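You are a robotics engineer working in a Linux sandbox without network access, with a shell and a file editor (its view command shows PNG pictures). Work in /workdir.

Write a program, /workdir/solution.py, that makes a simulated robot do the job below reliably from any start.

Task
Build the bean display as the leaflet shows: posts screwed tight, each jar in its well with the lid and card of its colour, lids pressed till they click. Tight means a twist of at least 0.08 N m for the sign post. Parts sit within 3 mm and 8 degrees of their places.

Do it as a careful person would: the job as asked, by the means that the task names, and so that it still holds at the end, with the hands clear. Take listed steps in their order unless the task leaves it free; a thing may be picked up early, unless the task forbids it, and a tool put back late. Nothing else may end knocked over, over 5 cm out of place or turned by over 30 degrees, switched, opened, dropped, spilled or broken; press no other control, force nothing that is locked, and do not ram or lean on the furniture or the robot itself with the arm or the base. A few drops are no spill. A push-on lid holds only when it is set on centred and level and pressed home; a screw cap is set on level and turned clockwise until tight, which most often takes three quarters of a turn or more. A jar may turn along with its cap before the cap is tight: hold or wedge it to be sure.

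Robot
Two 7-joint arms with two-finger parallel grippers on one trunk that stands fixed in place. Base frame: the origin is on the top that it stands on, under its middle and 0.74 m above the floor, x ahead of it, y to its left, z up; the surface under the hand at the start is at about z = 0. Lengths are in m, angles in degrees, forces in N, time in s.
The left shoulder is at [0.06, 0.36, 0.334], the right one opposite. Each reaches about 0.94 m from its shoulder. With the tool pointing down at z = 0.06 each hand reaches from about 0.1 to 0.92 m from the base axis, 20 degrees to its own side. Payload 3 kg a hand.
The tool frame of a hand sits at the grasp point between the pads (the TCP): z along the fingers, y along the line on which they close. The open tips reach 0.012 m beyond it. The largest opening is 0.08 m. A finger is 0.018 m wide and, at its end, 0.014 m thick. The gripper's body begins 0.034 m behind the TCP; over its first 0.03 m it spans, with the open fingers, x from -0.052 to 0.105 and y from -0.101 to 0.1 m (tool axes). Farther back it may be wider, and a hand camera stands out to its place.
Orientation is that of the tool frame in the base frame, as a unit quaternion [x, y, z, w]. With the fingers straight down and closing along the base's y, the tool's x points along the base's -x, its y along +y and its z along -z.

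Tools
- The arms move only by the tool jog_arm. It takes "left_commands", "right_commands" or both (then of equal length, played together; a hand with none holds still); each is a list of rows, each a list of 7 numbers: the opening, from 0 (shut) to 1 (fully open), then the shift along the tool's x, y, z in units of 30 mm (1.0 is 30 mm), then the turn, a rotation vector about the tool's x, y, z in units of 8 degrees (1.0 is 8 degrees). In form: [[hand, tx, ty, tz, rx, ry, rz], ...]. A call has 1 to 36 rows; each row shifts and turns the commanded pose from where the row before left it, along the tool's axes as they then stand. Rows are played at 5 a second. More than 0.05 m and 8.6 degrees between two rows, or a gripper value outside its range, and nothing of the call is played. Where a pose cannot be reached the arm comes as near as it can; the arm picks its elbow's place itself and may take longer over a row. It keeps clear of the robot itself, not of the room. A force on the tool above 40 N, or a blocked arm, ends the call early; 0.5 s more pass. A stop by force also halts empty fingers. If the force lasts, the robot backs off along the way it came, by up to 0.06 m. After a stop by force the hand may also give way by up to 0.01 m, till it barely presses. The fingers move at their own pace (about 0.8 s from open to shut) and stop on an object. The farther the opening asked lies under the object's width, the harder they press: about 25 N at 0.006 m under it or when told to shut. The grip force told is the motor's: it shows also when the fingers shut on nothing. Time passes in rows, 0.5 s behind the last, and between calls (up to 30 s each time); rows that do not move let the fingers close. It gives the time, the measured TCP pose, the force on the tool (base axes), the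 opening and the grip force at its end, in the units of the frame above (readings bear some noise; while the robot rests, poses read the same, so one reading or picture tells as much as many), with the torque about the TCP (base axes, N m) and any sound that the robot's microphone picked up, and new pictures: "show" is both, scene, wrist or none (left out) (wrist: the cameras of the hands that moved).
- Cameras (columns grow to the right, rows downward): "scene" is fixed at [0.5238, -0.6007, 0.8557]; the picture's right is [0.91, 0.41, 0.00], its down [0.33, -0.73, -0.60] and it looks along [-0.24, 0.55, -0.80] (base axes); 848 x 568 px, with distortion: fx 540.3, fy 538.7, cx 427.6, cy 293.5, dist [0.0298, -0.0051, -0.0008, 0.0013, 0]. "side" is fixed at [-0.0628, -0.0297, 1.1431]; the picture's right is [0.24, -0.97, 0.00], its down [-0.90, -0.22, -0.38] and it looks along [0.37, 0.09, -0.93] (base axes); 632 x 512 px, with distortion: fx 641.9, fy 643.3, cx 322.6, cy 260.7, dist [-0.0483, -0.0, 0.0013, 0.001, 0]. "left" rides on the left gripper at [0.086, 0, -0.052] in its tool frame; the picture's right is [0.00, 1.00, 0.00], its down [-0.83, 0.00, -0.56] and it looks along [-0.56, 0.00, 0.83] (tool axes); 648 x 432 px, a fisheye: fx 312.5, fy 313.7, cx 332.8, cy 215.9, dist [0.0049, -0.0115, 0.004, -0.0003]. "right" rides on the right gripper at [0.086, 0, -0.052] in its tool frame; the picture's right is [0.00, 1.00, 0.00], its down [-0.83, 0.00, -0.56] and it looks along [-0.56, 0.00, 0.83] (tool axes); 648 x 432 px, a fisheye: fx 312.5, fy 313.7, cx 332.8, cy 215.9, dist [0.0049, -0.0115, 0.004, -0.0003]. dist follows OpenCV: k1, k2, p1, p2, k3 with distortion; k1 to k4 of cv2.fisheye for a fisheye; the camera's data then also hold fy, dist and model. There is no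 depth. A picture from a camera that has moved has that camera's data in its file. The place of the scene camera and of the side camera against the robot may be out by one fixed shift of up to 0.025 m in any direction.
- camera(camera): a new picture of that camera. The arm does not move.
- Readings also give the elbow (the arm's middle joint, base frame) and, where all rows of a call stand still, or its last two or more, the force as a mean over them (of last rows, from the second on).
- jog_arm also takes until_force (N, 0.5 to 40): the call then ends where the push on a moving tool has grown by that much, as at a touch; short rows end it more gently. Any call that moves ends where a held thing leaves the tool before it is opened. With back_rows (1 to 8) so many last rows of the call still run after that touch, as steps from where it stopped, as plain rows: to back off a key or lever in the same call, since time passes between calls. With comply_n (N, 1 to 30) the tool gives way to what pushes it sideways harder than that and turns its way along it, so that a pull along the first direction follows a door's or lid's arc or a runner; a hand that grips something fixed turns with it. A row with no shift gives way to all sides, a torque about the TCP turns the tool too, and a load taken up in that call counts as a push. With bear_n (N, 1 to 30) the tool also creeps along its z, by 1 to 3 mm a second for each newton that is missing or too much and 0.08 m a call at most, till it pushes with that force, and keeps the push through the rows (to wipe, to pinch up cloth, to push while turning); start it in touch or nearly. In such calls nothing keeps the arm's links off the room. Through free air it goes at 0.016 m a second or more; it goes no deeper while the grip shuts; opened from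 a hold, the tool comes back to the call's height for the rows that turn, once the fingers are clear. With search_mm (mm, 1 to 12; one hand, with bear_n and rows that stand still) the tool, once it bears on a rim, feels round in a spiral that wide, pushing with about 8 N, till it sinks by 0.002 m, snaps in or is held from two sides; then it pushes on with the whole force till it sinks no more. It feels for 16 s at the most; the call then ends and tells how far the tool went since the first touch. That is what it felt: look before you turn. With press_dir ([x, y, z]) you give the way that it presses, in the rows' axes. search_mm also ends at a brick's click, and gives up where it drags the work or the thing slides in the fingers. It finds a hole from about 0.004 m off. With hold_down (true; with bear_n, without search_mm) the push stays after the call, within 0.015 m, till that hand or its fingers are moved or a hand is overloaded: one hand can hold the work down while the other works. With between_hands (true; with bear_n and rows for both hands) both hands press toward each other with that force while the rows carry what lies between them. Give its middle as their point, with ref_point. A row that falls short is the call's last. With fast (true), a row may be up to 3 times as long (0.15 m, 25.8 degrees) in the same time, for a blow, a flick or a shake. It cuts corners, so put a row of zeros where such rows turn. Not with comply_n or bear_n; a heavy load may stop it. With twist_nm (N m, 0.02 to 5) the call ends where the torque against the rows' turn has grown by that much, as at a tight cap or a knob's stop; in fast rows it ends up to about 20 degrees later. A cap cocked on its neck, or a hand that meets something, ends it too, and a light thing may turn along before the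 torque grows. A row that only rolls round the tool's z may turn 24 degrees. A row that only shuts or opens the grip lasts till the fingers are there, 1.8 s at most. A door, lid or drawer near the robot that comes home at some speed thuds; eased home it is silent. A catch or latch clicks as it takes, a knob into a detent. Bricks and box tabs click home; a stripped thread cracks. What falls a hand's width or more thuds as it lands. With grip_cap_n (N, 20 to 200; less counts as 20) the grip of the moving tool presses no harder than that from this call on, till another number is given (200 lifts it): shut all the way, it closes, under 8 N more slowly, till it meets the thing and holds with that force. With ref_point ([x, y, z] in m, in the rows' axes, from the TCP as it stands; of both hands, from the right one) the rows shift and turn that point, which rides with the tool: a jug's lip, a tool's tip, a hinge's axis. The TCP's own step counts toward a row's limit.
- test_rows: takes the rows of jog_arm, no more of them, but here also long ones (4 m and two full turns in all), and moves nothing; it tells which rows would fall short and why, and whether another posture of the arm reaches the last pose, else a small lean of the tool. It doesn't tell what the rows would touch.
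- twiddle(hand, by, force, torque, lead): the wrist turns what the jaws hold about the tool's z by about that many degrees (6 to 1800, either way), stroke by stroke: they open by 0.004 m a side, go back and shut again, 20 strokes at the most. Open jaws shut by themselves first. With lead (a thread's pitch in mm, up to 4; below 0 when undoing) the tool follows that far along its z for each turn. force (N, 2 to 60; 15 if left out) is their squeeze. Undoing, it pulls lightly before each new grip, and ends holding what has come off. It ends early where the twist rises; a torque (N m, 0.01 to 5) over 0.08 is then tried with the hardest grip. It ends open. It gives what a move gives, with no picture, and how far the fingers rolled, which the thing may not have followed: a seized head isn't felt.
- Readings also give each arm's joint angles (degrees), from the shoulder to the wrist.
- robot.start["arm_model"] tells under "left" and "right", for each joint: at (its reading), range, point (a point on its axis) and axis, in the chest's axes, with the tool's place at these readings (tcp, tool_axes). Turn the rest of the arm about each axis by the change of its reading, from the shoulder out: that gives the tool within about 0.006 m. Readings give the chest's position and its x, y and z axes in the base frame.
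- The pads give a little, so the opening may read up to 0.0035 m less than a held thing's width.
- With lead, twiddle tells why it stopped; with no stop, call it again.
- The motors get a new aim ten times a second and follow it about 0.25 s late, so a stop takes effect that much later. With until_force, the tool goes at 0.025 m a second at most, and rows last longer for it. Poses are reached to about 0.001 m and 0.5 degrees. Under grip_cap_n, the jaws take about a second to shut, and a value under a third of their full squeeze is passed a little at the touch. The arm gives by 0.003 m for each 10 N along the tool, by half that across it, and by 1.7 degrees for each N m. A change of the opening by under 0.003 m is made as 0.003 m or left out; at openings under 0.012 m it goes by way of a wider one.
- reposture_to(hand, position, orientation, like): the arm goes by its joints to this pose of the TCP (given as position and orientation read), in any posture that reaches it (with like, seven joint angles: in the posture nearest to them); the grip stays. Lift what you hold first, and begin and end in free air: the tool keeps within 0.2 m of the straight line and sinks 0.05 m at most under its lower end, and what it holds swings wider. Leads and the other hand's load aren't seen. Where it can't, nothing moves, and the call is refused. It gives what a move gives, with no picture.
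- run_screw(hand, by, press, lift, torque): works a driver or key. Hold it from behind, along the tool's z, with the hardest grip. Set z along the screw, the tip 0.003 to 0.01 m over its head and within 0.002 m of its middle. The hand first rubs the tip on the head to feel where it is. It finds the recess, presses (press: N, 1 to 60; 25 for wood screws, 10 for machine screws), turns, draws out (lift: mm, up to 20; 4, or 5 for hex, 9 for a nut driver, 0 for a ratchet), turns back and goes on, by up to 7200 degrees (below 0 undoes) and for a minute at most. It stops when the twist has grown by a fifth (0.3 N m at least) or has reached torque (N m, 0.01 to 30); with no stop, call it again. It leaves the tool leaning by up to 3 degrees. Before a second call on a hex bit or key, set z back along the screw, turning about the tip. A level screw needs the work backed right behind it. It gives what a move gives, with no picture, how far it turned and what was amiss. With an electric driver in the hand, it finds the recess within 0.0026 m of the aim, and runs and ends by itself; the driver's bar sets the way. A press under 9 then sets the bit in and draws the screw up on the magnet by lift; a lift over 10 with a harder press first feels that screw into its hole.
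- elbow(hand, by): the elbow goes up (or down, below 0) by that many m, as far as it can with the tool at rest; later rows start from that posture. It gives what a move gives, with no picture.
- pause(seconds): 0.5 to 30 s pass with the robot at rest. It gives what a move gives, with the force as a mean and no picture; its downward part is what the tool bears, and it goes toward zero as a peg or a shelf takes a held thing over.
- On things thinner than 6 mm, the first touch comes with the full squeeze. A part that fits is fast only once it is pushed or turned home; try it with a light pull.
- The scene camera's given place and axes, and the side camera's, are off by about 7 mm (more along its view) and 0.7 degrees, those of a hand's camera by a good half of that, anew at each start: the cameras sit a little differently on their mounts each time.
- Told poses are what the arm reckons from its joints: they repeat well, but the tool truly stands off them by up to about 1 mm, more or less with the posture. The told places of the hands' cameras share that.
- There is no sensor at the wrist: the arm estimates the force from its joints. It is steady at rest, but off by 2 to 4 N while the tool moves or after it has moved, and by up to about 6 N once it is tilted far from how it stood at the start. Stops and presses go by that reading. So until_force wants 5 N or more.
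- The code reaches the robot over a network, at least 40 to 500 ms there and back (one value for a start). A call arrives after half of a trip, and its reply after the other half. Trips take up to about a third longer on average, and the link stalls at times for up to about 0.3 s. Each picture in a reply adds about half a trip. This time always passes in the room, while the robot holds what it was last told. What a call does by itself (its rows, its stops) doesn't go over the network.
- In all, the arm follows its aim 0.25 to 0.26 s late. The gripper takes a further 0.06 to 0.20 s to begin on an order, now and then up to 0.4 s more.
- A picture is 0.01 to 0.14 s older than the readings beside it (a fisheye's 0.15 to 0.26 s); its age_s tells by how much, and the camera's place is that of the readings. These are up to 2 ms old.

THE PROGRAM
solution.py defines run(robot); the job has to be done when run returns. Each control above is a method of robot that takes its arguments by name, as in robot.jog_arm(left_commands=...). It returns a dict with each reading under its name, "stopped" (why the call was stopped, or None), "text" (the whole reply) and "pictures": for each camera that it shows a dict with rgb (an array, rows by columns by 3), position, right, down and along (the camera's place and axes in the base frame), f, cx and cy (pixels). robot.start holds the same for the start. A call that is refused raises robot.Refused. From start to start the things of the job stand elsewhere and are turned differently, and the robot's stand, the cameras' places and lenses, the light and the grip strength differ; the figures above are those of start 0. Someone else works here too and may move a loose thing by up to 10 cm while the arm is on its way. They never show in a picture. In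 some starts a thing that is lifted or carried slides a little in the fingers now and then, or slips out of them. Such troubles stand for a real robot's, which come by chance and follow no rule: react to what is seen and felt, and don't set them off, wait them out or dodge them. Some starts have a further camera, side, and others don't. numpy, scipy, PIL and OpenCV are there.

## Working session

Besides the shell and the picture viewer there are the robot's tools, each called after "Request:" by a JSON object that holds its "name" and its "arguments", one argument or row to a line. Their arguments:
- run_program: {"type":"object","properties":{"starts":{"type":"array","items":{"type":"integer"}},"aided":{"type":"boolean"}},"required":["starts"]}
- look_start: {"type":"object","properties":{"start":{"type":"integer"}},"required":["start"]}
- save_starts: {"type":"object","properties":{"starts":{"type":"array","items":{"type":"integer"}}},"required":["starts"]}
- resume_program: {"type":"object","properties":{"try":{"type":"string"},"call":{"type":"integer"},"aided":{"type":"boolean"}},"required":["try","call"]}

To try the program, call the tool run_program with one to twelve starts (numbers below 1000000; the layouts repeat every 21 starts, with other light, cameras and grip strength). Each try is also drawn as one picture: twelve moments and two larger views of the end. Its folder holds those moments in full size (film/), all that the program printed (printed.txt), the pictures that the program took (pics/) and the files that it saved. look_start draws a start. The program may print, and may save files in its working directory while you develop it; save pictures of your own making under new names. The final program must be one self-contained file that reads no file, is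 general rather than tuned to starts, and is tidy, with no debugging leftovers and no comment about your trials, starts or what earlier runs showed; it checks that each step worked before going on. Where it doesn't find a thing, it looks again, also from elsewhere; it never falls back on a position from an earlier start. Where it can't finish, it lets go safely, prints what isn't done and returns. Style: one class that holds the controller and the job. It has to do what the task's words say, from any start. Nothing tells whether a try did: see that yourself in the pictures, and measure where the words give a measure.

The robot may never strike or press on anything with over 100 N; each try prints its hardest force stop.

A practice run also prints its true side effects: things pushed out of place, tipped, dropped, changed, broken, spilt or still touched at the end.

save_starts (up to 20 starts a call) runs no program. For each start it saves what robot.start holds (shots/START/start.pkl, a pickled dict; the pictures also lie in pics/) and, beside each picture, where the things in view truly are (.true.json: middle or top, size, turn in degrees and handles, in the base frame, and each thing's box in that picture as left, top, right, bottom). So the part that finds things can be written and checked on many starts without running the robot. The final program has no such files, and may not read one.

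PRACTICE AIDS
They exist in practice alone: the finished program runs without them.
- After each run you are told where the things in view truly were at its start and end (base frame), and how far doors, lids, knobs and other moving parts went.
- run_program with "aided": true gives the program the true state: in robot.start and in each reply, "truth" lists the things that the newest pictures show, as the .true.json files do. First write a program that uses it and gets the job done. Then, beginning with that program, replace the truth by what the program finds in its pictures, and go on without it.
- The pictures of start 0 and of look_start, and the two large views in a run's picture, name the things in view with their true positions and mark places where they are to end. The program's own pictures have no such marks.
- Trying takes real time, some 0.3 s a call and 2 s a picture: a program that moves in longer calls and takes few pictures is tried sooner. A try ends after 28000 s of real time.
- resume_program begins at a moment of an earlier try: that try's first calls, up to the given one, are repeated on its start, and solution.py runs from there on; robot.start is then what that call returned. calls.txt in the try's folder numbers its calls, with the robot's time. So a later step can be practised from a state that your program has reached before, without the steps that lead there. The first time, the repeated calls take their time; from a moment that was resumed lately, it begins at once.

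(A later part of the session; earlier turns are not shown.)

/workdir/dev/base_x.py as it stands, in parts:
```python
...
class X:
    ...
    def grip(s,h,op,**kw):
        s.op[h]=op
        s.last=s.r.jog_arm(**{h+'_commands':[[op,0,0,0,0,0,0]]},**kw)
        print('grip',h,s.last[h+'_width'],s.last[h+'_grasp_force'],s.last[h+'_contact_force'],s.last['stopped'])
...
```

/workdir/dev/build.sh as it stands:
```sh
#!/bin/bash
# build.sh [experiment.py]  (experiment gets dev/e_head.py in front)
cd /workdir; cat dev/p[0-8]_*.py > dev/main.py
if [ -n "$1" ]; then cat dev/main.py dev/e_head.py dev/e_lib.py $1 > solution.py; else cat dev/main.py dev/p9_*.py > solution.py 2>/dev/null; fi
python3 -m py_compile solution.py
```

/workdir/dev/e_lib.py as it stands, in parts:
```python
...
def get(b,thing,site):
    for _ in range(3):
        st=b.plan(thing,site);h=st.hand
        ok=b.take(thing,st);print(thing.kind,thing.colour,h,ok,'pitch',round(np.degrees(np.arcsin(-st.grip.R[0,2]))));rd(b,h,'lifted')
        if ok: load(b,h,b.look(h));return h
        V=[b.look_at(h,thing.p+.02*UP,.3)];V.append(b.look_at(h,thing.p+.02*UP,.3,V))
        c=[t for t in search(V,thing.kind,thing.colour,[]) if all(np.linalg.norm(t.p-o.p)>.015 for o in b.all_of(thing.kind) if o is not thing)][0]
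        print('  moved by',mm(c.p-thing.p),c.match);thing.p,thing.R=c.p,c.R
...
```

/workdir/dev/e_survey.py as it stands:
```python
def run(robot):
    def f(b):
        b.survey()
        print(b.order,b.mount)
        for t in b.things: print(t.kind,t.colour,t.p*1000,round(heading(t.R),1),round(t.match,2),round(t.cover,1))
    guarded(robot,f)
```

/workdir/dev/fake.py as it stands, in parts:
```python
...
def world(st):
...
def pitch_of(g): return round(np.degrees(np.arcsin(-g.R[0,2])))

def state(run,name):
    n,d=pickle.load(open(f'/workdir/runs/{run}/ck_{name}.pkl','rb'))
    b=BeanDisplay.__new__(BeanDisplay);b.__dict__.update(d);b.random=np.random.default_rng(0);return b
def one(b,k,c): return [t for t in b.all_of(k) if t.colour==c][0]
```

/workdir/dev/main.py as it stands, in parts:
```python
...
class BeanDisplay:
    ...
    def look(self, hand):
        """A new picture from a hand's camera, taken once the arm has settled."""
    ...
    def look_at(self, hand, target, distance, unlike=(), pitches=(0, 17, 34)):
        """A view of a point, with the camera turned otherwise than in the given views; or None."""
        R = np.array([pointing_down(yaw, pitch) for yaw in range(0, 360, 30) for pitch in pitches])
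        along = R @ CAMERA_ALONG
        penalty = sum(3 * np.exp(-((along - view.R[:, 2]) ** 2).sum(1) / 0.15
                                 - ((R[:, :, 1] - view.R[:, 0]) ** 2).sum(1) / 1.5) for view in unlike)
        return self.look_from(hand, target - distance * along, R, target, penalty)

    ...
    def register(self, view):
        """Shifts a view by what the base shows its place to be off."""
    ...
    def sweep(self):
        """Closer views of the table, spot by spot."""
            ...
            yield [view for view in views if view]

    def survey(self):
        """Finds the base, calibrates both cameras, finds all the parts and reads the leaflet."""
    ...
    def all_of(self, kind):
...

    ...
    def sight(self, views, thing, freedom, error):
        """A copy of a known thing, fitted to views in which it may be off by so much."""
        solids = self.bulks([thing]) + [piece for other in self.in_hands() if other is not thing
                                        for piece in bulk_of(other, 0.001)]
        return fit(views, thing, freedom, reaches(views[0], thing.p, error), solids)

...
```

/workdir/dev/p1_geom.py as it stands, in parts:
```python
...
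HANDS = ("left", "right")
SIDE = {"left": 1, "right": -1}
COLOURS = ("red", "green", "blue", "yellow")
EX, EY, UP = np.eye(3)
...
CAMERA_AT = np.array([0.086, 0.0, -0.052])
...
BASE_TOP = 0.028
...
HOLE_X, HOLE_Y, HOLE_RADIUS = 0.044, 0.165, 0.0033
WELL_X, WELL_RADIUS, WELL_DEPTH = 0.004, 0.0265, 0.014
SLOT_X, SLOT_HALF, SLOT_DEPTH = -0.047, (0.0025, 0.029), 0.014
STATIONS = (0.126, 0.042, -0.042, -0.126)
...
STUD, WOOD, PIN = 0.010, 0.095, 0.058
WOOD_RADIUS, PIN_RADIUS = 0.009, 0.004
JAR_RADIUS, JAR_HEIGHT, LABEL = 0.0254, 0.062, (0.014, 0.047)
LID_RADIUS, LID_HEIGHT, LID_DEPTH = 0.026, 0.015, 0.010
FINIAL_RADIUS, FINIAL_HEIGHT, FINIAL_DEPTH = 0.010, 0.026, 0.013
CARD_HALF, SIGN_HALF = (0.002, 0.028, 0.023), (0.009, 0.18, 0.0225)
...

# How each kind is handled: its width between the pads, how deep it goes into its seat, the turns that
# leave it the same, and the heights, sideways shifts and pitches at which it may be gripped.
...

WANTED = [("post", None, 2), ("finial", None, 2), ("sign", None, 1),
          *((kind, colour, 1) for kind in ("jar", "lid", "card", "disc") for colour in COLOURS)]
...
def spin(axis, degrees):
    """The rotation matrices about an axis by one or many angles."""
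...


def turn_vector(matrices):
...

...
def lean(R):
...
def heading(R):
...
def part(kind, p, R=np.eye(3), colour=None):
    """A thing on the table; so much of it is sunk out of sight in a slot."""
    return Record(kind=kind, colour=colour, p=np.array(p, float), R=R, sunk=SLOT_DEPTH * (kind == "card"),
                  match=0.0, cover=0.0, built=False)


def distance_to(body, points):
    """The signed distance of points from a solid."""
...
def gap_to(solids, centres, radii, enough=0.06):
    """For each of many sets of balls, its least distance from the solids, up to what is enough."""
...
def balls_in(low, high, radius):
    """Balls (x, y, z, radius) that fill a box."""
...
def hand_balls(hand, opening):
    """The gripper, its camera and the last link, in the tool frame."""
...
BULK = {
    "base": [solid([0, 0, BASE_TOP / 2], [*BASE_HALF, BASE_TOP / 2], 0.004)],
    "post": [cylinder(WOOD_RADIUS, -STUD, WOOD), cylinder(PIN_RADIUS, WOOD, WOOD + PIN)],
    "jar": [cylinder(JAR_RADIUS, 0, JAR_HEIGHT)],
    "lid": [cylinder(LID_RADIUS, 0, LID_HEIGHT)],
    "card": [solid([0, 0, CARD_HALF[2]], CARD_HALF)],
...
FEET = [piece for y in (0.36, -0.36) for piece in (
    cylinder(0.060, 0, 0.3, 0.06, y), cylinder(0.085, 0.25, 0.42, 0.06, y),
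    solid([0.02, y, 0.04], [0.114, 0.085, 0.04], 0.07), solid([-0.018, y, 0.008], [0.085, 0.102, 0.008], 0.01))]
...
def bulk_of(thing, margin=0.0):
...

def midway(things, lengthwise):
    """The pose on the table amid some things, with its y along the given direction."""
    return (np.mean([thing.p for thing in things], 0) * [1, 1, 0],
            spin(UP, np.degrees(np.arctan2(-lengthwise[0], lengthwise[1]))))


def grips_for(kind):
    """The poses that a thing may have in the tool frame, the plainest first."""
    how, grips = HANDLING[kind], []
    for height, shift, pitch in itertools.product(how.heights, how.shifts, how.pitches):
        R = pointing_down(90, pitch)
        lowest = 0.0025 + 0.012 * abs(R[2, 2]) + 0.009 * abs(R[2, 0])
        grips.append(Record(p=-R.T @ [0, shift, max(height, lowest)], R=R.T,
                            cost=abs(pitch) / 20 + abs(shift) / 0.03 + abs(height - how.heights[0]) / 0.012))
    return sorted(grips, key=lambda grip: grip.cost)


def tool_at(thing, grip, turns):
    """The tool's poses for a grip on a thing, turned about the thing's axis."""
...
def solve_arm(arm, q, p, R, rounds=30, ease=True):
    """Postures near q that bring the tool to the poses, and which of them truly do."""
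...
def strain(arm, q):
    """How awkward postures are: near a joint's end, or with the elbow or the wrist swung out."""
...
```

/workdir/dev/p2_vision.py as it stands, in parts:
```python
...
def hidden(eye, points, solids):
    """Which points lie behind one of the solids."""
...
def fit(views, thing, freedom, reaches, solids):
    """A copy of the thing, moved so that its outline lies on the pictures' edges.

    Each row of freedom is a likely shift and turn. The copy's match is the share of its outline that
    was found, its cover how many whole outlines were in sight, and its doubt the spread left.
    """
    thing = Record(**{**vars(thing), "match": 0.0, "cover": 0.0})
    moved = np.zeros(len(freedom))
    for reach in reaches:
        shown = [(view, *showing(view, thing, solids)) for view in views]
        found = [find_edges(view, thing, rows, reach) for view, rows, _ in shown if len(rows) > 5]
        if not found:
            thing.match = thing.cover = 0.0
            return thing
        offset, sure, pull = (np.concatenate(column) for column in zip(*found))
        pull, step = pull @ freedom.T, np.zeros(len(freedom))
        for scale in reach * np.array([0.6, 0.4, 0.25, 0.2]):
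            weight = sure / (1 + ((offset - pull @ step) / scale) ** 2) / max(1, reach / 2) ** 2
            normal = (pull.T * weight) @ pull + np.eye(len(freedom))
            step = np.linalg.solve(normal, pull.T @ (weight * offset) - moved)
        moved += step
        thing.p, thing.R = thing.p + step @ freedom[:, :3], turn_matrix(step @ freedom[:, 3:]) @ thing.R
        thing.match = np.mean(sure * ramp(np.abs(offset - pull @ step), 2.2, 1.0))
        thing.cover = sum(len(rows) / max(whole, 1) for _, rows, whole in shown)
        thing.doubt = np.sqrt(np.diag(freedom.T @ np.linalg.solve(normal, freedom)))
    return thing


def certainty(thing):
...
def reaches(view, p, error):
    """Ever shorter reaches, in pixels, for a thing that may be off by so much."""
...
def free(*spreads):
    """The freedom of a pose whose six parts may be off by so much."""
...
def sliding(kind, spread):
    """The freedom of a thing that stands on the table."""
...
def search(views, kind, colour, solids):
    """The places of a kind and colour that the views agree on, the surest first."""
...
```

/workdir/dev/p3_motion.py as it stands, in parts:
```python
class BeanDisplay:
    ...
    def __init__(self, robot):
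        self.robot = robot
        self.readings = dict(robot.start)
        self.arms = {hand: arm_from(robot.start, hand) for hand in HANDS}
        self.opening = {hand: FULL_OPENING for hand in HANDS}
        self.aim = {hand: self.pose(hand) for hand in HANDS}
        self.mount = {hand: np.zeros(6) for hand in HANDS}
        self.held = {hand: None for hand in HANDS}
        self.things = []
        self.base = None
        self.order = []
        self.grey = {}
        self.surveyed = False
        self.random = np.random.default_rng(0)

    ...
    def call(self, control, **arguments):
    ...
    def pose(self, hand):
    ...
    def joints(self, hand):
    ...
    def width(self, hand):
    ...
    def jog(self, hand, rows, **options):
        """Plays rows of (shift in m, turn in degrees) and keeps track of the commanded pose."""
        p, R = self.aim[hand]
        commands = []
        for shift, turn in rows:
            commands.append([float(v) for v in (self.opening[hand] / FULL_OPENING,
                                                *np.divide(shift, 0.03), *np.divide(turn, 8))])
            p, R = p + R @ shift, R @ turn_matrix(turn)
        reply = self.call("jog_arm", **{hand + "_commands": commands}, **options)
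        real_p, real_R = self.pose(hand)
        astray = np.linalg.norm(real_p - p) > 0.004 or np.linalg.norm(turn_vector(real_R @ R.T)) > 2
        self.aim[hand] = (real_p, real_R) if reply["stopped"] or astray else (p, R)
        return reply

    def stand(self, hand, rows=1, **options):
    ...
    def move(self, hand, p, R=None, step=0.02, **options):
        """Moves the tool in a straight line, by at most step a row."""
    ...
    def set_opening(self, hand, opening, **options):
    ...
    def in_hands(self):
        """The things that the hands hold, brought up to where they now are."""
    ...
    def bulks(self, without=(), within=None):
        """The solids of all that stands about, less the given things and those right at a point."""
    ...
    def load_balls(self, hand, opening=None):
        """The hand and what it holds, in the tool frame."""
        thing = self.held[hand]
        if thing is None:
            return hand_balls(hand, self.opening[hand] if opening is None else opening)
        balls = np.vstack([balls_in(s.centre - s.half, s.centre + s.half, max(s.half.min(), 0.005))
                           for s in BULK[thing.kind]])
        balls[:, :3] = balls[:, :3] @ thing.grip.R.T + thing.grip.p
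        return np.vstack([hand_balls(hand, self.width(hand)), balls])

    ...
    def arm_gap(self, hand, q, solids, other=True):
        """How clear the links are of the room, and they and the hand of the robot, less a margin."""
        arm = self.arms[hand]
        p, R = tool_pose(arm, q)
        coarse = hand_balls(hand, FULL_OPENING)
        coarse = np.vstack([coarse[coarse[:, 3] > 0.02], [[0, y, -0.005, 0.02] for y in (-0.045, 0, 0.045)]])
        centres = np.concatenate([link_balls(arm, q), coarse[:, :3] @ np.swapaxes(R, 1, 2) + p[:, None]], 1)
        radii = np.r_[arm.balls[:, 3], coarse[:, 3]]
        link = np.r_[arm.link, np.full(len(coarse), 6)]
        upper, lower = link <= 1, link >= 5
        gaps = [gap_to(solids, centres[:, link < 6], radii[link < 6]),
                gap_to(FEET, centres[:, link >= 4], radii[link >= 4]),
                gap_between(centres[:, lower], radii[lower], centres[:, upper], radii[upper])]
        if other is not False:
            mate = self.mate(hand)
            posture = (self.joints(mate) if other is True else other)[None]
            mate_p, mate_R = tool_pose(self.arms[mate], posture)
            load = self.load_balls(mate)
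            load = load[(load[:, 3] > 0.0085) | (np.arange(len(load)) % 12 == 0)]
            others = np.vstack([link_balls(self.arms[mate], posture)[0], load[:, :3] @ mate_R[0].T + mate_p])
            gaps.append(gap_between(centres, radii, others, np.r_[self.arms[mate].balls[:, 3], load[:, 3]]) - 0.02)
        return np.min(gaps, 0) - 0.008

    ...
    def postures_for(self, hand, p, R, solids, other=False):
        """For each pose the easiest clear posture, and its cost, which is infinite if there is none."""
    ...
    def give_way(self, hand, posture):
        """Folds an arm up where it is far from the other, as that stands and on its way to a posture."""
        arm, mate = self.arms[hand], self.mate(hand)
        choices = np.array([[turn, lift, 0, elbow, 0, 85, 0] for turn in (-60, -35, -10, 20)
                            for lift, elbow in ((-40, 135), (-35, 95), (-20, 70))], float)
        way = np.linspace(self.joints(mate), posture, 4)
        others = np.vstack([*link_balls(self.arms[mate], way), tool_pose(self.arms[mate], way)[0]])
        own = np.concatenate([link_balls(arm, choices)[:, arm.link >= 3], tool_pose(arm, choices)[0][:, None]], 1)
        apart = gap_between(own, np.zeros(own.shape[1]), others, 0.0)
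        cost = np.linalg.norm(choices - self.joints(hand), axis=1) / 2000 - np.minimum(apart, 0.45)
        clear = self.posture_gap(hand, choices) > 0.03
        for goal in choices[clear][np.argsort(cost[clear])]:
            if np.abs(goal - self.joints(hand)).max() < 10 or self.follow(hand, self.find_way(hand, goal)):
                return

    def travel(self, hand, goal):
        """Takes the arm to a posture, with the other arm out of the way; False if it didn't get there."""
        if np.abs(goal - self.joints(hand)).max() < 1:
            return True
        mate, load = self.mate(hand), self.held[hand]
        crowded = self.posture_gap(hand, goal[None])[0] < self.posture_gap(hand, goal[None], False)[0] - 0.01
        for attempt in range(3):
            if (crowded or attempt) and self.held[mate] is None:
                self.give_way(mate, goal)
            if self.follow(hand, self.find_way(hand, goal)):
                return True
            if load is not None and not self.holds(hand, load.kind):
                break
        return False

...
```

```bash
cd /workdir
python3 - <<'E'
s=open('dev/p1_geom.py').read()
i=s.index('# How each kind is handled');j=s.index('WANTED = [')
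s=s[:i]+'''# How each kind is handled: its width between the pads; how deep it goes into its seat, and how far short
# of that it may stop; the turns that leave it the same; the heights and shifts at which it may be gripped.
ROUND, FLAT = np.arange(0, 360, 15), np.array([0, 180])
HANDLING = {kind: Record(**dict(zip(("width", "depth", "short", "turns", "heights", "shifts"), row)))
            for kind, row in {
    "post": (2 * PIN_RADIUS, STUD, 0.005, ROUND, (0.136,), (0,)),
    "jar": (2 * JAR_RADIUS, WELL_DEPTH, 0.003, ROUND, (0.043, 0.049), (0,)),
    "lid": (2 * LID_RADIUS, LID_DEPTH, 0.005, ROUND, (0.0145,), (0,)),
    "card": (2 * CARD_HALF[0], SLOT_DEPTH, 0.002, FLAT, (0.044, 0.049), (0, 0.01, -0.01, 0.018, -0.018)),
    "sign": (2 * SIGN_HALF[0], PIN, 0.003, FLAT, (0.038, 0.044, 0.0495), (0, 0.01, -0.01, 0.02, -0.02)),
    "finial": (2 * FINIAL_RADIUS, FINIAL_DEPTH, 0.006, ROUND, (0.0155, 0.022), (0, 0.005, -0.005)),
}.items()}
PITCHES = (0, 15, -15, 30, -30, 42, -42, 52)
# The lids leave the fingers no room to open lower down, so a card slides the last of its way by itself.
CARD_SLIDE = 0.007
# Room that the fingers leave, and how high over a seat's mouth the hand travels and takes its aim.
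APPROACH_PLAY, RELEASE_PLAY, NARROWEST, RISE, HOVER = 0.016, 0.006, 0.012, 0.055, 0.014
TIGHT, THREAD_PITCH, CLICK_FORCE = 0.08, 1.0, 30

'''+s[j:]
s=s.replace('itertools.product(how.heights, how.shifts, how.pitches)','itertools.product(how.heights, how.shifts, PITCHES)')
s=s.replace('''        grips.append(Record(p=-R.T @ [0, shift, max(height, lowest)], R=R.T,
                            cost=abs(pitch) / 20 + abs(shift) / 0.03 + abs(height - how.heights[0]) / 0.012))''','''        cost = (abs(pitch) / (5 if kind == "post" else 20) + abs(shift) / (max(how.shifts) or 1) * 0.8
                + abs(height - how.heights[0]) / 0.007)
        grips.append(Record(p=-R.T @ [0, shift, max(height, lowest)], R=R.T, cost=cost))''')
s=s.replace('''match=0.0, cover=0.0, built=False)''','''match=0.0, cover=0.0, host=None)''')
s=s.replace('''    """A thing on the table; so much of it is sunk out of sight in a slot."""''','''    """A thing, or a site for one; so much of it is sunk out of sight, and its host is what it sits on."""''')
s=s.replace('''def midway(things''','''def balls_of(kind):
    """Balls that stand for a thing, in its own frame."""
    return np.vstack([balls_in(s.centre - s.half, s.centre + s.half, max(s.half.min(), 0.005)) for s in BULK[kind]])


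def altered(thing, **changes):
    return Record(**{**vars(thing), **changes})


def midway(things''')
open('dev/p1_geom.py','w').write(s)

s=open('dev/p2_vision.py').read()
s=s.replace('''thing = Record(**{**vars(thing), "match": 0.0, "cover": 0.0})''','''thing = altered(thing, match=0.0, cover=0.0)''')
open('dev/p2_vision.py','w').write(s)

s=open('dev/p3_motion.py').read()
s=s.replace('''        balls = np.vstack([balls_in(s.centre - s.half, s.centre + s.half, max(s.half.min(), 0.005))
                           for s in BULK[thing.kind]])
''','''        balls = balls_of(thing.kind)
''')
s=s.replace('load[:, 3]]) - 0.02)','load[:, 3]]) - 0.01)')
s=s.replace('''        if np.abs(goal - self.joints(hand)).max() < 1:
            return True
        mate, load''','''        mate, load''')
s=s.replace('for turn in (-60, -35, -10, 20)','for turn in range(-60, 61, 20)')
s=s.replace('''        cost = np.linalg.norm(choices - self.joints(hand), axis=1) / 2000 - np.minimum(apart, 0.45)
''','''        room = [self.arm_gap(mate, posture[None], [], choice)[0] for choice in choices]
        cost = (np.linalg.norm(choices - self.joints(hand), axis=1) / 2000 - np.minimum(apart, 0.45)
                - 20 * np.minimum(room, 0.025))
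''')
s=s.replace('''        self.aim[hand] = (real_p, real_R) if reply["stopped"] or astray else (p, R)''','''        self.aim[hand] = (real_p, real_R) if reply["stopped"] or astray or "bear_n" in options else (p, R)''')
s=s.replace('''        self.base = None
''','''        self.sites = []
        self.base = None
''')
open('dev/p3_motion.py','w').write(s)
E
cat > dev/p5_plan.py <<'E'

    # ------------------------------------------------------------------------------------ planning

    def stances(self, hand, thing, grips, play, solids):
        """For those grips that have one, the easiest way for a hand to come straight down to a thing."""
        how, arm = HANDLING[thing.kind], self.arms[hand]
        p, R = (np.concatenate(column) for column in zip(*(tool_at(thing, grip, how.turns) for grip in grips)))
        rise = (how.depth + RISE) * UP
        balls = hand_balls(hand, max(how.width + play, NARROWEST))
        centres = balls[:, :3] @ np.swapaxes(R, 1, 2) + p[:, None]
        near = [body for body in solids + FEET if distance_to(body, p[0]) < 0.25]
        clear, cost = np.arange(len(p)), np.zeros(len(p))
        for body in sorted(near, key=lambda body: distance_to(body, p[0])):
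            gap = np.min([gap_to([body], centres[clear] + share * rise, balls[:, 3], 0.02)
                          for share in (0, 0.15, 0.4, 0.7, 1)], 0)
            cost[clear] += 3 * (1 - gap / 0.02) ** 4
            clear = clear[gap > 0.001]
            if not len(clear):
                return []
        p, R = p[clear], R[clear]
        above, effort = self.postures_for(hand, p + rise, R, solids)
        below, reached = solve_arm(arm, above, p, R, 12, ease=False)
        reached &= self.arm_gap(hand, below, solids, False) > 0
        middle = thing.p + thing.R @ BULK[thing.kind][-1].centre
        unseen = hidden(middle, p + rise + R @ CAMERA_AT, [body for body in near if distance_to(body, middle) > 0.005])
        cost = (cost[clear] + np.where(reached, (effort + strain(arm, below)) / 2, np.inf) + unseen
                + np.linalg.norm(above - self.joints(hand), axis=1) / 500)
        best = {clear[i] // len(how.turns): i for i in np.argsort(-cost) if np.isfinite(cost[i])}
        return [Record(hand=hand, grip=grips[number], turn=how.turns[clear[i] % len(how.turns)], above=above[i],
                       cost=cost[i]) for number, i in best.items()]

    def putting_stances(self, hand, site, grips, solids):
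        released = altered(site, p=site.p + CARD_SLIDE * (site.kind == "card") * UP)
        return self.stances(hand, released, grips, RELEASE_PLAY, solids)

    def plan(self, thing, site, solids):
        """The best stance from which to take a thing so that it can also be put on a site, or None."""
        play, plans = APPROACH_PLAY / (1 + (thing.host is not None)), []
        for low, high in ((0, 1), (1, 2.5), (2.5, np.inf)):
            grips = [grip for grip in grips_for(thing.kind) if low <= grip.cost < high]
            for hand in HANDS if grips and all(plan.cost > 2 * low + 2 for plan in plans) else ():
                takes = self.stances(hand, thing, grips, play, solids + bulk_of(thing))
                puts = takes and self.putting_stances(hand, site, [take.grip for take in takes], solids)
                plans += [altered(take, cost=take.grip.cost + take.cost + put.cost, play=play, site=site)
                          for take in takes for put in puts if put.grip is take.grip]
        return min(plans, key=lambda plan: plan.cost, default=None)

    def spare_sites(self, thing, site, solids):
        """Where a thing can be put down meanwhile: a card in a free slot, others on open table."""
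        if thing.kind in ("card", "post"):
            return [altered(other) for other in self.sites if other.kind == thing.kind and other is not site
                    and all(np.linalg.norm(other.p - known.p) > 0.01 for known in self.all_of(thing.kind))]
        spots = np.mgrid[0.12:0.56:0.02, -0.48:0.49:0.02, :1].reshape(3, -1).T + self.base.p * EY
        balls, R = balls_of(thing.kind), spin(UP, heading(thing.R))
        room = gap_to(solids[1:] + FEET, spots[:, None] + balls[:, :3] @ R.T, balls[:, 3], 0.09)
        chosen = []
        for i in np.argsort(0.1 * np.linalg.norm(spots - [0.38, self.base.p[1], 0], axis=1) - room):
            if room[i] > 0.015 and len(chosen) < 5 and all(np.linalg.norm(spots[i] - p) > 0.1 for p in chosen):
                chosen.append(spots[i])
        return [part(thing.kind, p, R, thing.colour) for p in chosen]

    def relay(self, thing, site, solids, later):
        """A plan that takes a thing to a spare site from which, among the later solids, it can go on."""
        for spare in self.spare_sites(thing, site, solids + later[1:]):
            plan = self.plan(spare, site, later) and self.plan(thing, spare, solids)
            if plan:
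                return plan
        return None
E
cat > dev/p6_handle.py <<'E'

    # ----------------------------------------------------------------------------- keeping track

    def sight(self, views, thing, freedom, error, without=()):
        """A copy of a known thing, fitted to views in which it may be off by so much."""
        solids = self.bulks([thing, *without]) + [piece for other in self.in_hands() if other is not thing
                                                  for piece in bulk_of(other, 0.001)]
        return fit(views, thing, freedom, reaches(views[0], thing.p, error), solids)

    def track_base(self, view):
        """Follows the base, which is loose, with all that sits on it or is to."""
        seen = self.sight([view], self.base, free(0.0015, 0.0015, 0, 0, 0, 0.4), 0.003)
        if seen.match > 0.5 and seen.cover > 0.08:
            origin, turn = self.base.p, seen.R @ self.base.R.T
            for thing in [self.base, *self.sites, *(thing for thing in self.things if thing.host is not None)]:
                thing.p, thing.R = seen.p + turn @ (thing.p - origin), turn @ thing.R

    def relocate(self, thing):
        """Finds a loose thing anew, first round where it was; False if it is nowhere to be seen."""
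        views, middle = [], thing.p * [1, 1, 0] + 0.03 * UP
        hands = sorted(HANDS, key=lambda hand: np.linalg.norm(self.pose(hand)[0] - middle))
        close = ([self.look_at(hand, middle, distance, views)] for hand in hands for distance in (0.26, 0.33, 0.3))
        for more in itertools.chain(close, self.sweep()):
            views += [view for view in more if view]
            for seen in search(views, thing.kind, thing.colour, self.bulks([thing])) if len(views) > 1 else ():
                if certainty(seen) > 0.5 and seen.cover > 1.1 and all(
                        np.linalg.norm(seen.p - other.p) > 0.015 for other in self.all_of(thing.kind) if other is not thing):
                    thing.p, thing.R, thing.sunk, thing.host = seen.p, seen.R, seen.sunk, None
                    return True
        return False

    def holds(self, hand, kind):
        return abs(self.width(hand) - HANDLING[kind].width + 0.0004) < 0.002

    def sight_load(self, hand, views):
        """Measures how a held thing sits between the fingers; returns by how much it had slid."""
        thing, (tcp, axes) = self.held[hand], self.pose(hand)
        self.in_hands()
        sightings = []
        for slide in (1, 6):
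            turns = axes.T * [[0.2], [slide], [0.2 * (thing.kind in ("card", "sign"))]]
            freedom = np.vstack([np.c_[axes.T * [[0.001 * slide], [0.001], [0.001 * slide]], np.zeros((3, 3))],
                                 np.c_[np.radians(np.cross(turns, thing.p - tcp)), turns]])
            sightings.append(self.sight(views, thing, freedom, 0.002 + 0.002 * slide))
        seen = sightings[int(sightings[1].match > sightings[0].match + 0.1)]
        if seen.match < 0.4:
            return 0.0
        thing.grip = Record(p=(seen.p - tcp) @ axes, R=axes.T @ seen.R)
        return np.linalg.norm(seen.p - thing.p) + 0.05 * np.linalg.norm(np.radians(turn_vector(seen.R @ thing.R.T)))

    # ------------------------------------------------------------------------ taking and letting go

    def reach(self, thing, stance, trusting):
        """Brings the open fingers round a thing; False if it isn't where it was thought to be."""
        hand = stance.hand
        self.set_opening(hand, max(HANDLING[thing.kind].width + stance.play, NARROWEST))
        if not self.travel(hand, stance.above):
            return False
        seen = self.sight([self.look(hand)], thing, sliding(thing.kind, 0.003), 0.005)
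        if seen.match > 0.45 and seen.cover > 0.15:
            thing.p, thing.R = seen.p, seen.R
        elif seen.cover > 0.3 or not trusting:
            return False
        p, R = tool_at(thing, stance.grip, stance.turn)
        if not self.move(hand, p + 0.03 * UP, R, step=0.012, until_force=10)["stopped"]:
            self.move(hand, p, R, step=0.004, until_force=9)
        if np.linalg.norm(self.pose(hand)[0] - p) < 0.003:
            return True
        self.rise(hand, thing.kind)
        return False

    def take(self, thing, stance, trusting):
        """Grips a thing and lifts it; False if it was not caught."""
        hand = stance.hand
        if not self.reach(thing, stance, trusting):
            return False
        opening = self.opening[hand]
        self.set_opening(hand, 0, rows=2)
        if self.holds(hand, thing.kind):
            tcp, axes = self.pose(hand)
            thing.grip = Record(p=(thing.p - tcp) @ axes * [1, 0, 1], R=stance.grip.R)
            self.held[hand], thing.sunk, thing.host = thing, 0.0, None
        else:
            self.set_opening(hand, opening)
        self.rise(hand, thing.kind)
        return self.held[hand] is not None

    def rise(self, hand, kind):
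        p, R = self.aim[hand]
        steps = [0.004] * 5 + [(HANDLING[kind].depth + RISE - 0.02) / 6] * 6
        self.jog(hand, [(step * UP @ R, np.zeros(3)) for step in steps])

    def let_go(self, hand):
        thing = self.held[hand]
        self.in_hands()
        self.held[hand] = None
        self.set_opening(hand, max(HANDLING[thing.kind].width + RELEASE_PLAY, NARROWEST), rows=2)
        self.rise(hand, thing.kind)

    # -------------------------------------------------------------------------------------- seating

    def bear(self, hand, force, **options):
        """Presses straight down and gives way sideways; whether something clicked."""
        reply = self.stand(hand, 12, bear_n=force, press_dir=(-UP @ self.pose(hand)[1]).tolist(), **options)
        return any(sound in str(reply.get("heard")) for sound in ("snap", "click"))

    def watch_sign(self, hand):
        """A view of the sign's end, which only the other hand's camera can have; or None."""
        mate = self.mate(hand)
        end = self.base.p + self.base.R @ [HOLE_X, SIDE[mate] * HOLE_Y, BASE_TOP + WOOD + PIN + HOVER]
        for distance in (0.2, 0.27):
            view = self.look_at(mate, end, distance)
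            if view:
                return self.register(view)
        return None

    def take_aim(self, hand, site):
        """Brings the held thing over a site; returns the tool's pose that seats it, or None."""
        thing, how = self.held[hand], HANDLING[site.kind]
        for _ in range(3):
            stances = self.putting_stances(hand, site, [thing.grip], self.solids())
            if not stances or not self.travel(hand, stances[0].above):
                return None
            p, R = tool_at(site, thing.grip, stances[0].turn)
            self.move(hand, p + (how.depth + HOVER) * UP, R, step=0.012, until_force=10)
            views = [self.look(hand)]
            if not self.holds(hand, thing.kind):
                return None
            self.track_base(views[0])
            if thing.kind == "sign" and site.host is not None:
                views += filter(None, [self.watch_sign(hand)])
            if self.sight_load(hand, views) < 0.005:
                return tool_at(self.centred(site, views[0]), thing.grip, stances[0].turn)
            self.rise(hand, thing.kind)
        return None

    def centred(self, site, view):
        """A site as it lies on its jar or its pin, which have some play."""
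        if site.host is None or site.host is self.base:
            return site
        host = min(self.all_of(site.host.kind), key=lambda thing: np.linalg.norm(thing.p - site.host.p))
        shown = altered(host, kind="pin") if host.kind == "post" else host
        seen = self.sight([view], shown, sliding(host.kind, 0.001), 0.003, [host])
        return altered(site, p=np.r_[(seen if seen.match > 0.5 and seen.cover > 0.3 else host).p[:2], site.p[2]])

    def lower(self, hand, site, p, R):
        """Lowers the held thing into its seat, feeling round where it is caught; whether it got in."""
        how = HANDLING[site.kind]
        end = p + CARD_SLIDE * UP if site.kind == "card" else p - 0.002 * UP
        self.move(hand, p + (how.depth + 0.002) * UP, R, step=0.004, until_force=10)
        self.move(hand, end, R, step=0.0015, until_force=7)
        if self.pose(hand)[0][2] - max(end[2], p[2]) > how.short and site.host is not None:
            self.bear(hand, 8, search_mm=3)
            if site.kind == "card":
                self.move(hand, np.r_[self.aim[hand][0][:2], max(end[2], self.aim[hand][0][2])], step=0.003)
        return self.pose(hand)[0][2] - max(end[2], p[2]) < how.short and self.holds(hand, site.kind)

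    def screw(self, hand):
        """Turns the post between the fingers until it is tight; whether it is."""
        start = self.pose(hand)[0]
        for torque in (1.2 * TIGHT, 1.2 * TIGHT, TIGHT):
            reply = self.call("twiddle", hand=hand, by=1300, force=20, torque=torque, lead=THREAD_PITCH)
            self.aim[hand], self.opening[hand] = self.pose(hand), self.width(hand)
            if reply["stopped"]:
                break
            self.move(hand, np.r_[start[:2], self.aim[hand][0][2]])
        if "torque asked" not in str(reply["stopped"]):
            return False
        self.call("twiddle", hand=hand, by=40, force=20, torque=1.6 * TIGHT)
        self.aim[hand], self.opening[hand] = self.pose(hand), self.width(hand)
        return True

    def put(self, hand, site):
        """Seats the held thing on a site, makes it fast where that is its place, and lets go."""
        thing = self.held[hand]
        for _ in range(4):
            aim = self.take_aim(hand, site)
            if aim is None:
                return False
            if self.lower(hand, site, *aim):
                final = any(site is other for other in self.sites)
                if final and site.kind == "post" and lean(self.pose(hand)[1] * [1, -1, -1]) < 2:
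                    site.fast = self.screw(hand)
                elif final and site.kind in ("lid", "finial"):
                    site.fast = self.bear(hand, CLICK_FORCE, comply_n=2) or site.kind == "finial"
                self.let_go(hand)
                thing.p, thing.R, thing.sunk, thing.host = site.p, site.R, site.sunk, site.host
                return True
            self.rise(hand, site.kind)
        return False

    def sits(self, thing, site, views):
        """Whether the views show a thing on its site."""
        yaw = 1.5 * (thing.kind in ("card", "sign"))
        seen = self.sight(views, thing, free(0.002, 0.002, 0.003, 1.5, 1.5, yaw), 0.005)
        top = seen.R @ BULK[thing.kind][-1].centre + seen.p - site.R @ BULK[thing.kind][-1].centre - site.p
        return seen.match > 0.45 and seen.cover > 0.15 and np.linalg.norm(top) < 0.0025 and lean(seen.R) < 5
E
cat > dev/p7_job.py <<'E'

    # -------------------------------------------------------------------------------------- the job

    def lay_out(self):
        """The sites of all the parts, in the leaflet's order."""
        def site(kind, colour, host, x, y, z):
            return altered(part(kind, self.base.p + self.base.R @ [x, y, z], self.base.R, colour),
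                           host=host, fast=kind not in ("post", "lid"), done=False)

        stations, floor = list(zip(self.order, STATIONS)), BASE_TOP - WELL_DEPTH
        posts = [site("post", None, self.base, HOLE_X, y, BASE_TOP) for y in (HOLE_Y, -HOLE_Y)]
        jars = [site("jar", colour, self.base, WELL_X, y, floor) for colour, y in stations]
        self.sites = [
            *posts, *jars,
            *(site("lid", colour, jar, WELL_X, y, floor + JAR_HEIGHT - LID_DEPTH) for jar, (colour, y) in zip(jars, stations)),
            *(site("card", colour, self.base, SLOT_X, y, BASE_TOP - SLOT_DEPTH) for colour, y in stations),
            site("sign", None, self.base, HOLE_X, 0, BASE_TOP + WOOD),
            *(site("finial", None, post, HOLE_X, y, BASE_TOP + WOOD + PIN - FINIAL_DEPTH)
              for post, y in zip(posts, (HOLE_Y, -HOLE_Y)))]

    def parts_for(self, site):
        """The parts that suit a site and don't yet sit on a finished one."""
        return [thing for thing in self.all_of(site.kind) if thing.colour == site.colour
                and not any(other.done and other.thing is thing for other in self.sites)]

    def clear_ahead(self):
        """Moves parts that the growing display would hem in to open table."""
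        for number, kind in enumerate(STEPS):
            earlier = [site for site in self.sites if site.kind in STEPS[:number]]
            gone = [thing for thing in self.things if thing.kind in STEPS[:number]]
            for thing in self.all_of(kind) if kind in ("lid", "sign", "finial") else ():
                later = self.solids(gone + [thing]) + [piece for site in earlier for piece in bulk_of(site)]
                site = next(site for site in self.sites if (site.kind, site.colour) == (kind, thing.colour))
                if not any(self.stances(hand, thing, grips, APPROACH_PLAY, later + bulk_of(thing))
                           for grips in (grips_for(kind)[:3], grips_for(kind)[3:]) for hand in HANDS):
                    for trusting in (False, True):
                        plan = self.relay(thing, site, self.solids([thing]), later)
                        if plan is None or self.carry_out(thing, plan, trusting):
                            break

    def choose(self, sites):
        """The part to move next and its plan. One that needs a relay goes first, while seats are free."""
        direct = []
        for site in sites:
            pairs = [(thing, self.plan(thing, site, self.solids([thing]))) for thing in self.parts_for(site)]
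            direct += [pair for pair in pairs if pair[1]]
            for thing, _ in pairs if not any(plan for _, plan in pairs) else ():
                plan = self.relay(thing, site, self.solids([thing]), self.solids([thing]))
                if plan:
                    return thing, plan
        return min(direct, key=lambda pair: pair[1].cost - 50 * (pair[0].host is not None), default=None)

    def carry_out(self, thing, plan, trusting):
        """Takes a thing and puts it on the plan's site; where that fails, finds out where it now is."""
        hand = plan.hand
        if self.take(thing, plan, trusting) and self.put(hand, plan.site):
            return True
        if self.held[hand] is not None:
            if self.holds(hand, thing.kind):
                raise RuntimeError(f"the {thing.kind} could not be seated")
            self.in_hands()
            self.held[hand] = None
        if not self.relocate(thing):
            raise RuntimeError(f"the {thing.kind} was lost")
        return False

    def do_step(self, kind):
        failed = None
        for _ in range(14):
            sites = [site for site in self.sites if site.kind == kind and not site.done]
            choice = sites and self.choose(sites)
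            if not choice:
                break
            thing, plan = choice
            if not self.carry_out(thing, plan, thing is failed):
                failed = thing
            elif any(plan.site is site for site in sites):
                plan.site.thing, plan.site.done = thing, self.finish(thing, plan.site, plan.hand)
        if any(site.kind == kind and not site.done for site in self.sites):
            raise RuntimeError(f"no way was found to seat each {kind}")

    def finish(self, thing, site, hand):
        """Checks a part that was just let go, and makes it fast if it is not yet."""
        view = self.look(hand)
        self.track_base(view)
        if site.kind == "post" and not site.fast:
            upright = grips_for("post")[:1]
            stances = [stance for hand in HANDS for stance in
                       self.stances(hand, thing, upright, APPROACH_PLAY, self.solids())]
            stance = min(stances, key=lambda stance: stance.cost)
            if self.reach(thing, altered(stance, play=APPROACH_PLAY), True):
                site.fast = self.screw(stance.hand)
                self.rise(stance.hand, "post")
                view = self.look(stance.hand)
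                self.track_base(view)
        self.sits(thing, site, [view])
        return site.fast

    def build(self):
        self.survey()
        self.lay_out()
        self.clear_ahead()
        for kind in STEPS:
            self.do_step(kind)
        for hand in HANDS:
            self.give_way(hand, self.joints(self.mate(hand)))
E
sed -i 's/^COLOURS = ("red", "green", "blue", "yellow")/&\nSTEPS = ("post", "jar", "lid", "card", "sign", "finial")/' dev/p1_geom.py
dev/build.sh dev/e_survey.py
cat > dev/plantest.py <<'E'
from fake import *
for st in sys.argv[1:]:
    if '_' in st: b=state(st,'survey');b.sites=[]
    else: b,T=world(int(st))
    t0=time.time();out=[];b.lay_out()
    def carry_out(t,pl,tr):
        final=any(pl.site is s for s in b.sites)
        if not final or pl.cost>11 or t.kind=='post' and pitch_of(pl.grip): out.append(f"{t.kind[:2]}:{pl.hand[0]}{-pitch_of(pl.grip)} c{pl.cost:.0f}"+('' if final else f' RELAY{(t.p*1000).round()[:2]}->{(pl.site.p*1000).round()[:2]}'))
        t.p,t.R,t.host=pl.site.p,pl.site.R,pl.site.host;return True
    b.carry_out=carry_out;b.finish=lambda *a:True
    b.clear_ahead();out.append(f'({time.time()-t0:.0f}s)')
    for k in STEPS:
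        try: b.do_step(k)
        except RuntimeError as e: out.append('FAIL '+k+str([(t.p*1000).round()[:2] for t in b.all_of(k) if t.host is None]))
    print(st,b.base.p[:2],round(time.time()-t0),'s',' | '.join(out),flush=True)
E
export OMP_NUM_THREADS=1 OPENBLAS_NUM_THREADS=1; (python3 dev/plantest.py 1 2 3 7 > /tmp/a.txt 2>&1 &  python3 dev/plantest.py 11 12 15 9 > /tmp/b.txt 2>&1; wait); cat /tmp/a.txt /tmp/b.txt
```

```text
1 [ 0.26 -0.12] 74 s (15s) | li:r15 c14 | FAIL finial[array([86., 21.])]
2 [ 0.26 -0.17] 36 s (2s) | ca:r42 c11
3 [ 0.2  -0.12] 52 s (2s) | po:l15 c4 | FAIL card[array([ 289., -499.])]
7 [ 0.26 -0.17] 36 s (1s) | ca:r42 c12
11 [0.26 0.13] 49 s fi:r0 c4 RELAY[151. 226.]->[ 460. -190.] | (5s) | po:l15 c5
12 [ 0.26 -0.17] 42 s (2s) | ca:r42 c11
15 [0.26 0.13] 45 s (1s) | po:r-15 c4
9 [ 0.2  -0.02] 43 s (2s)
```

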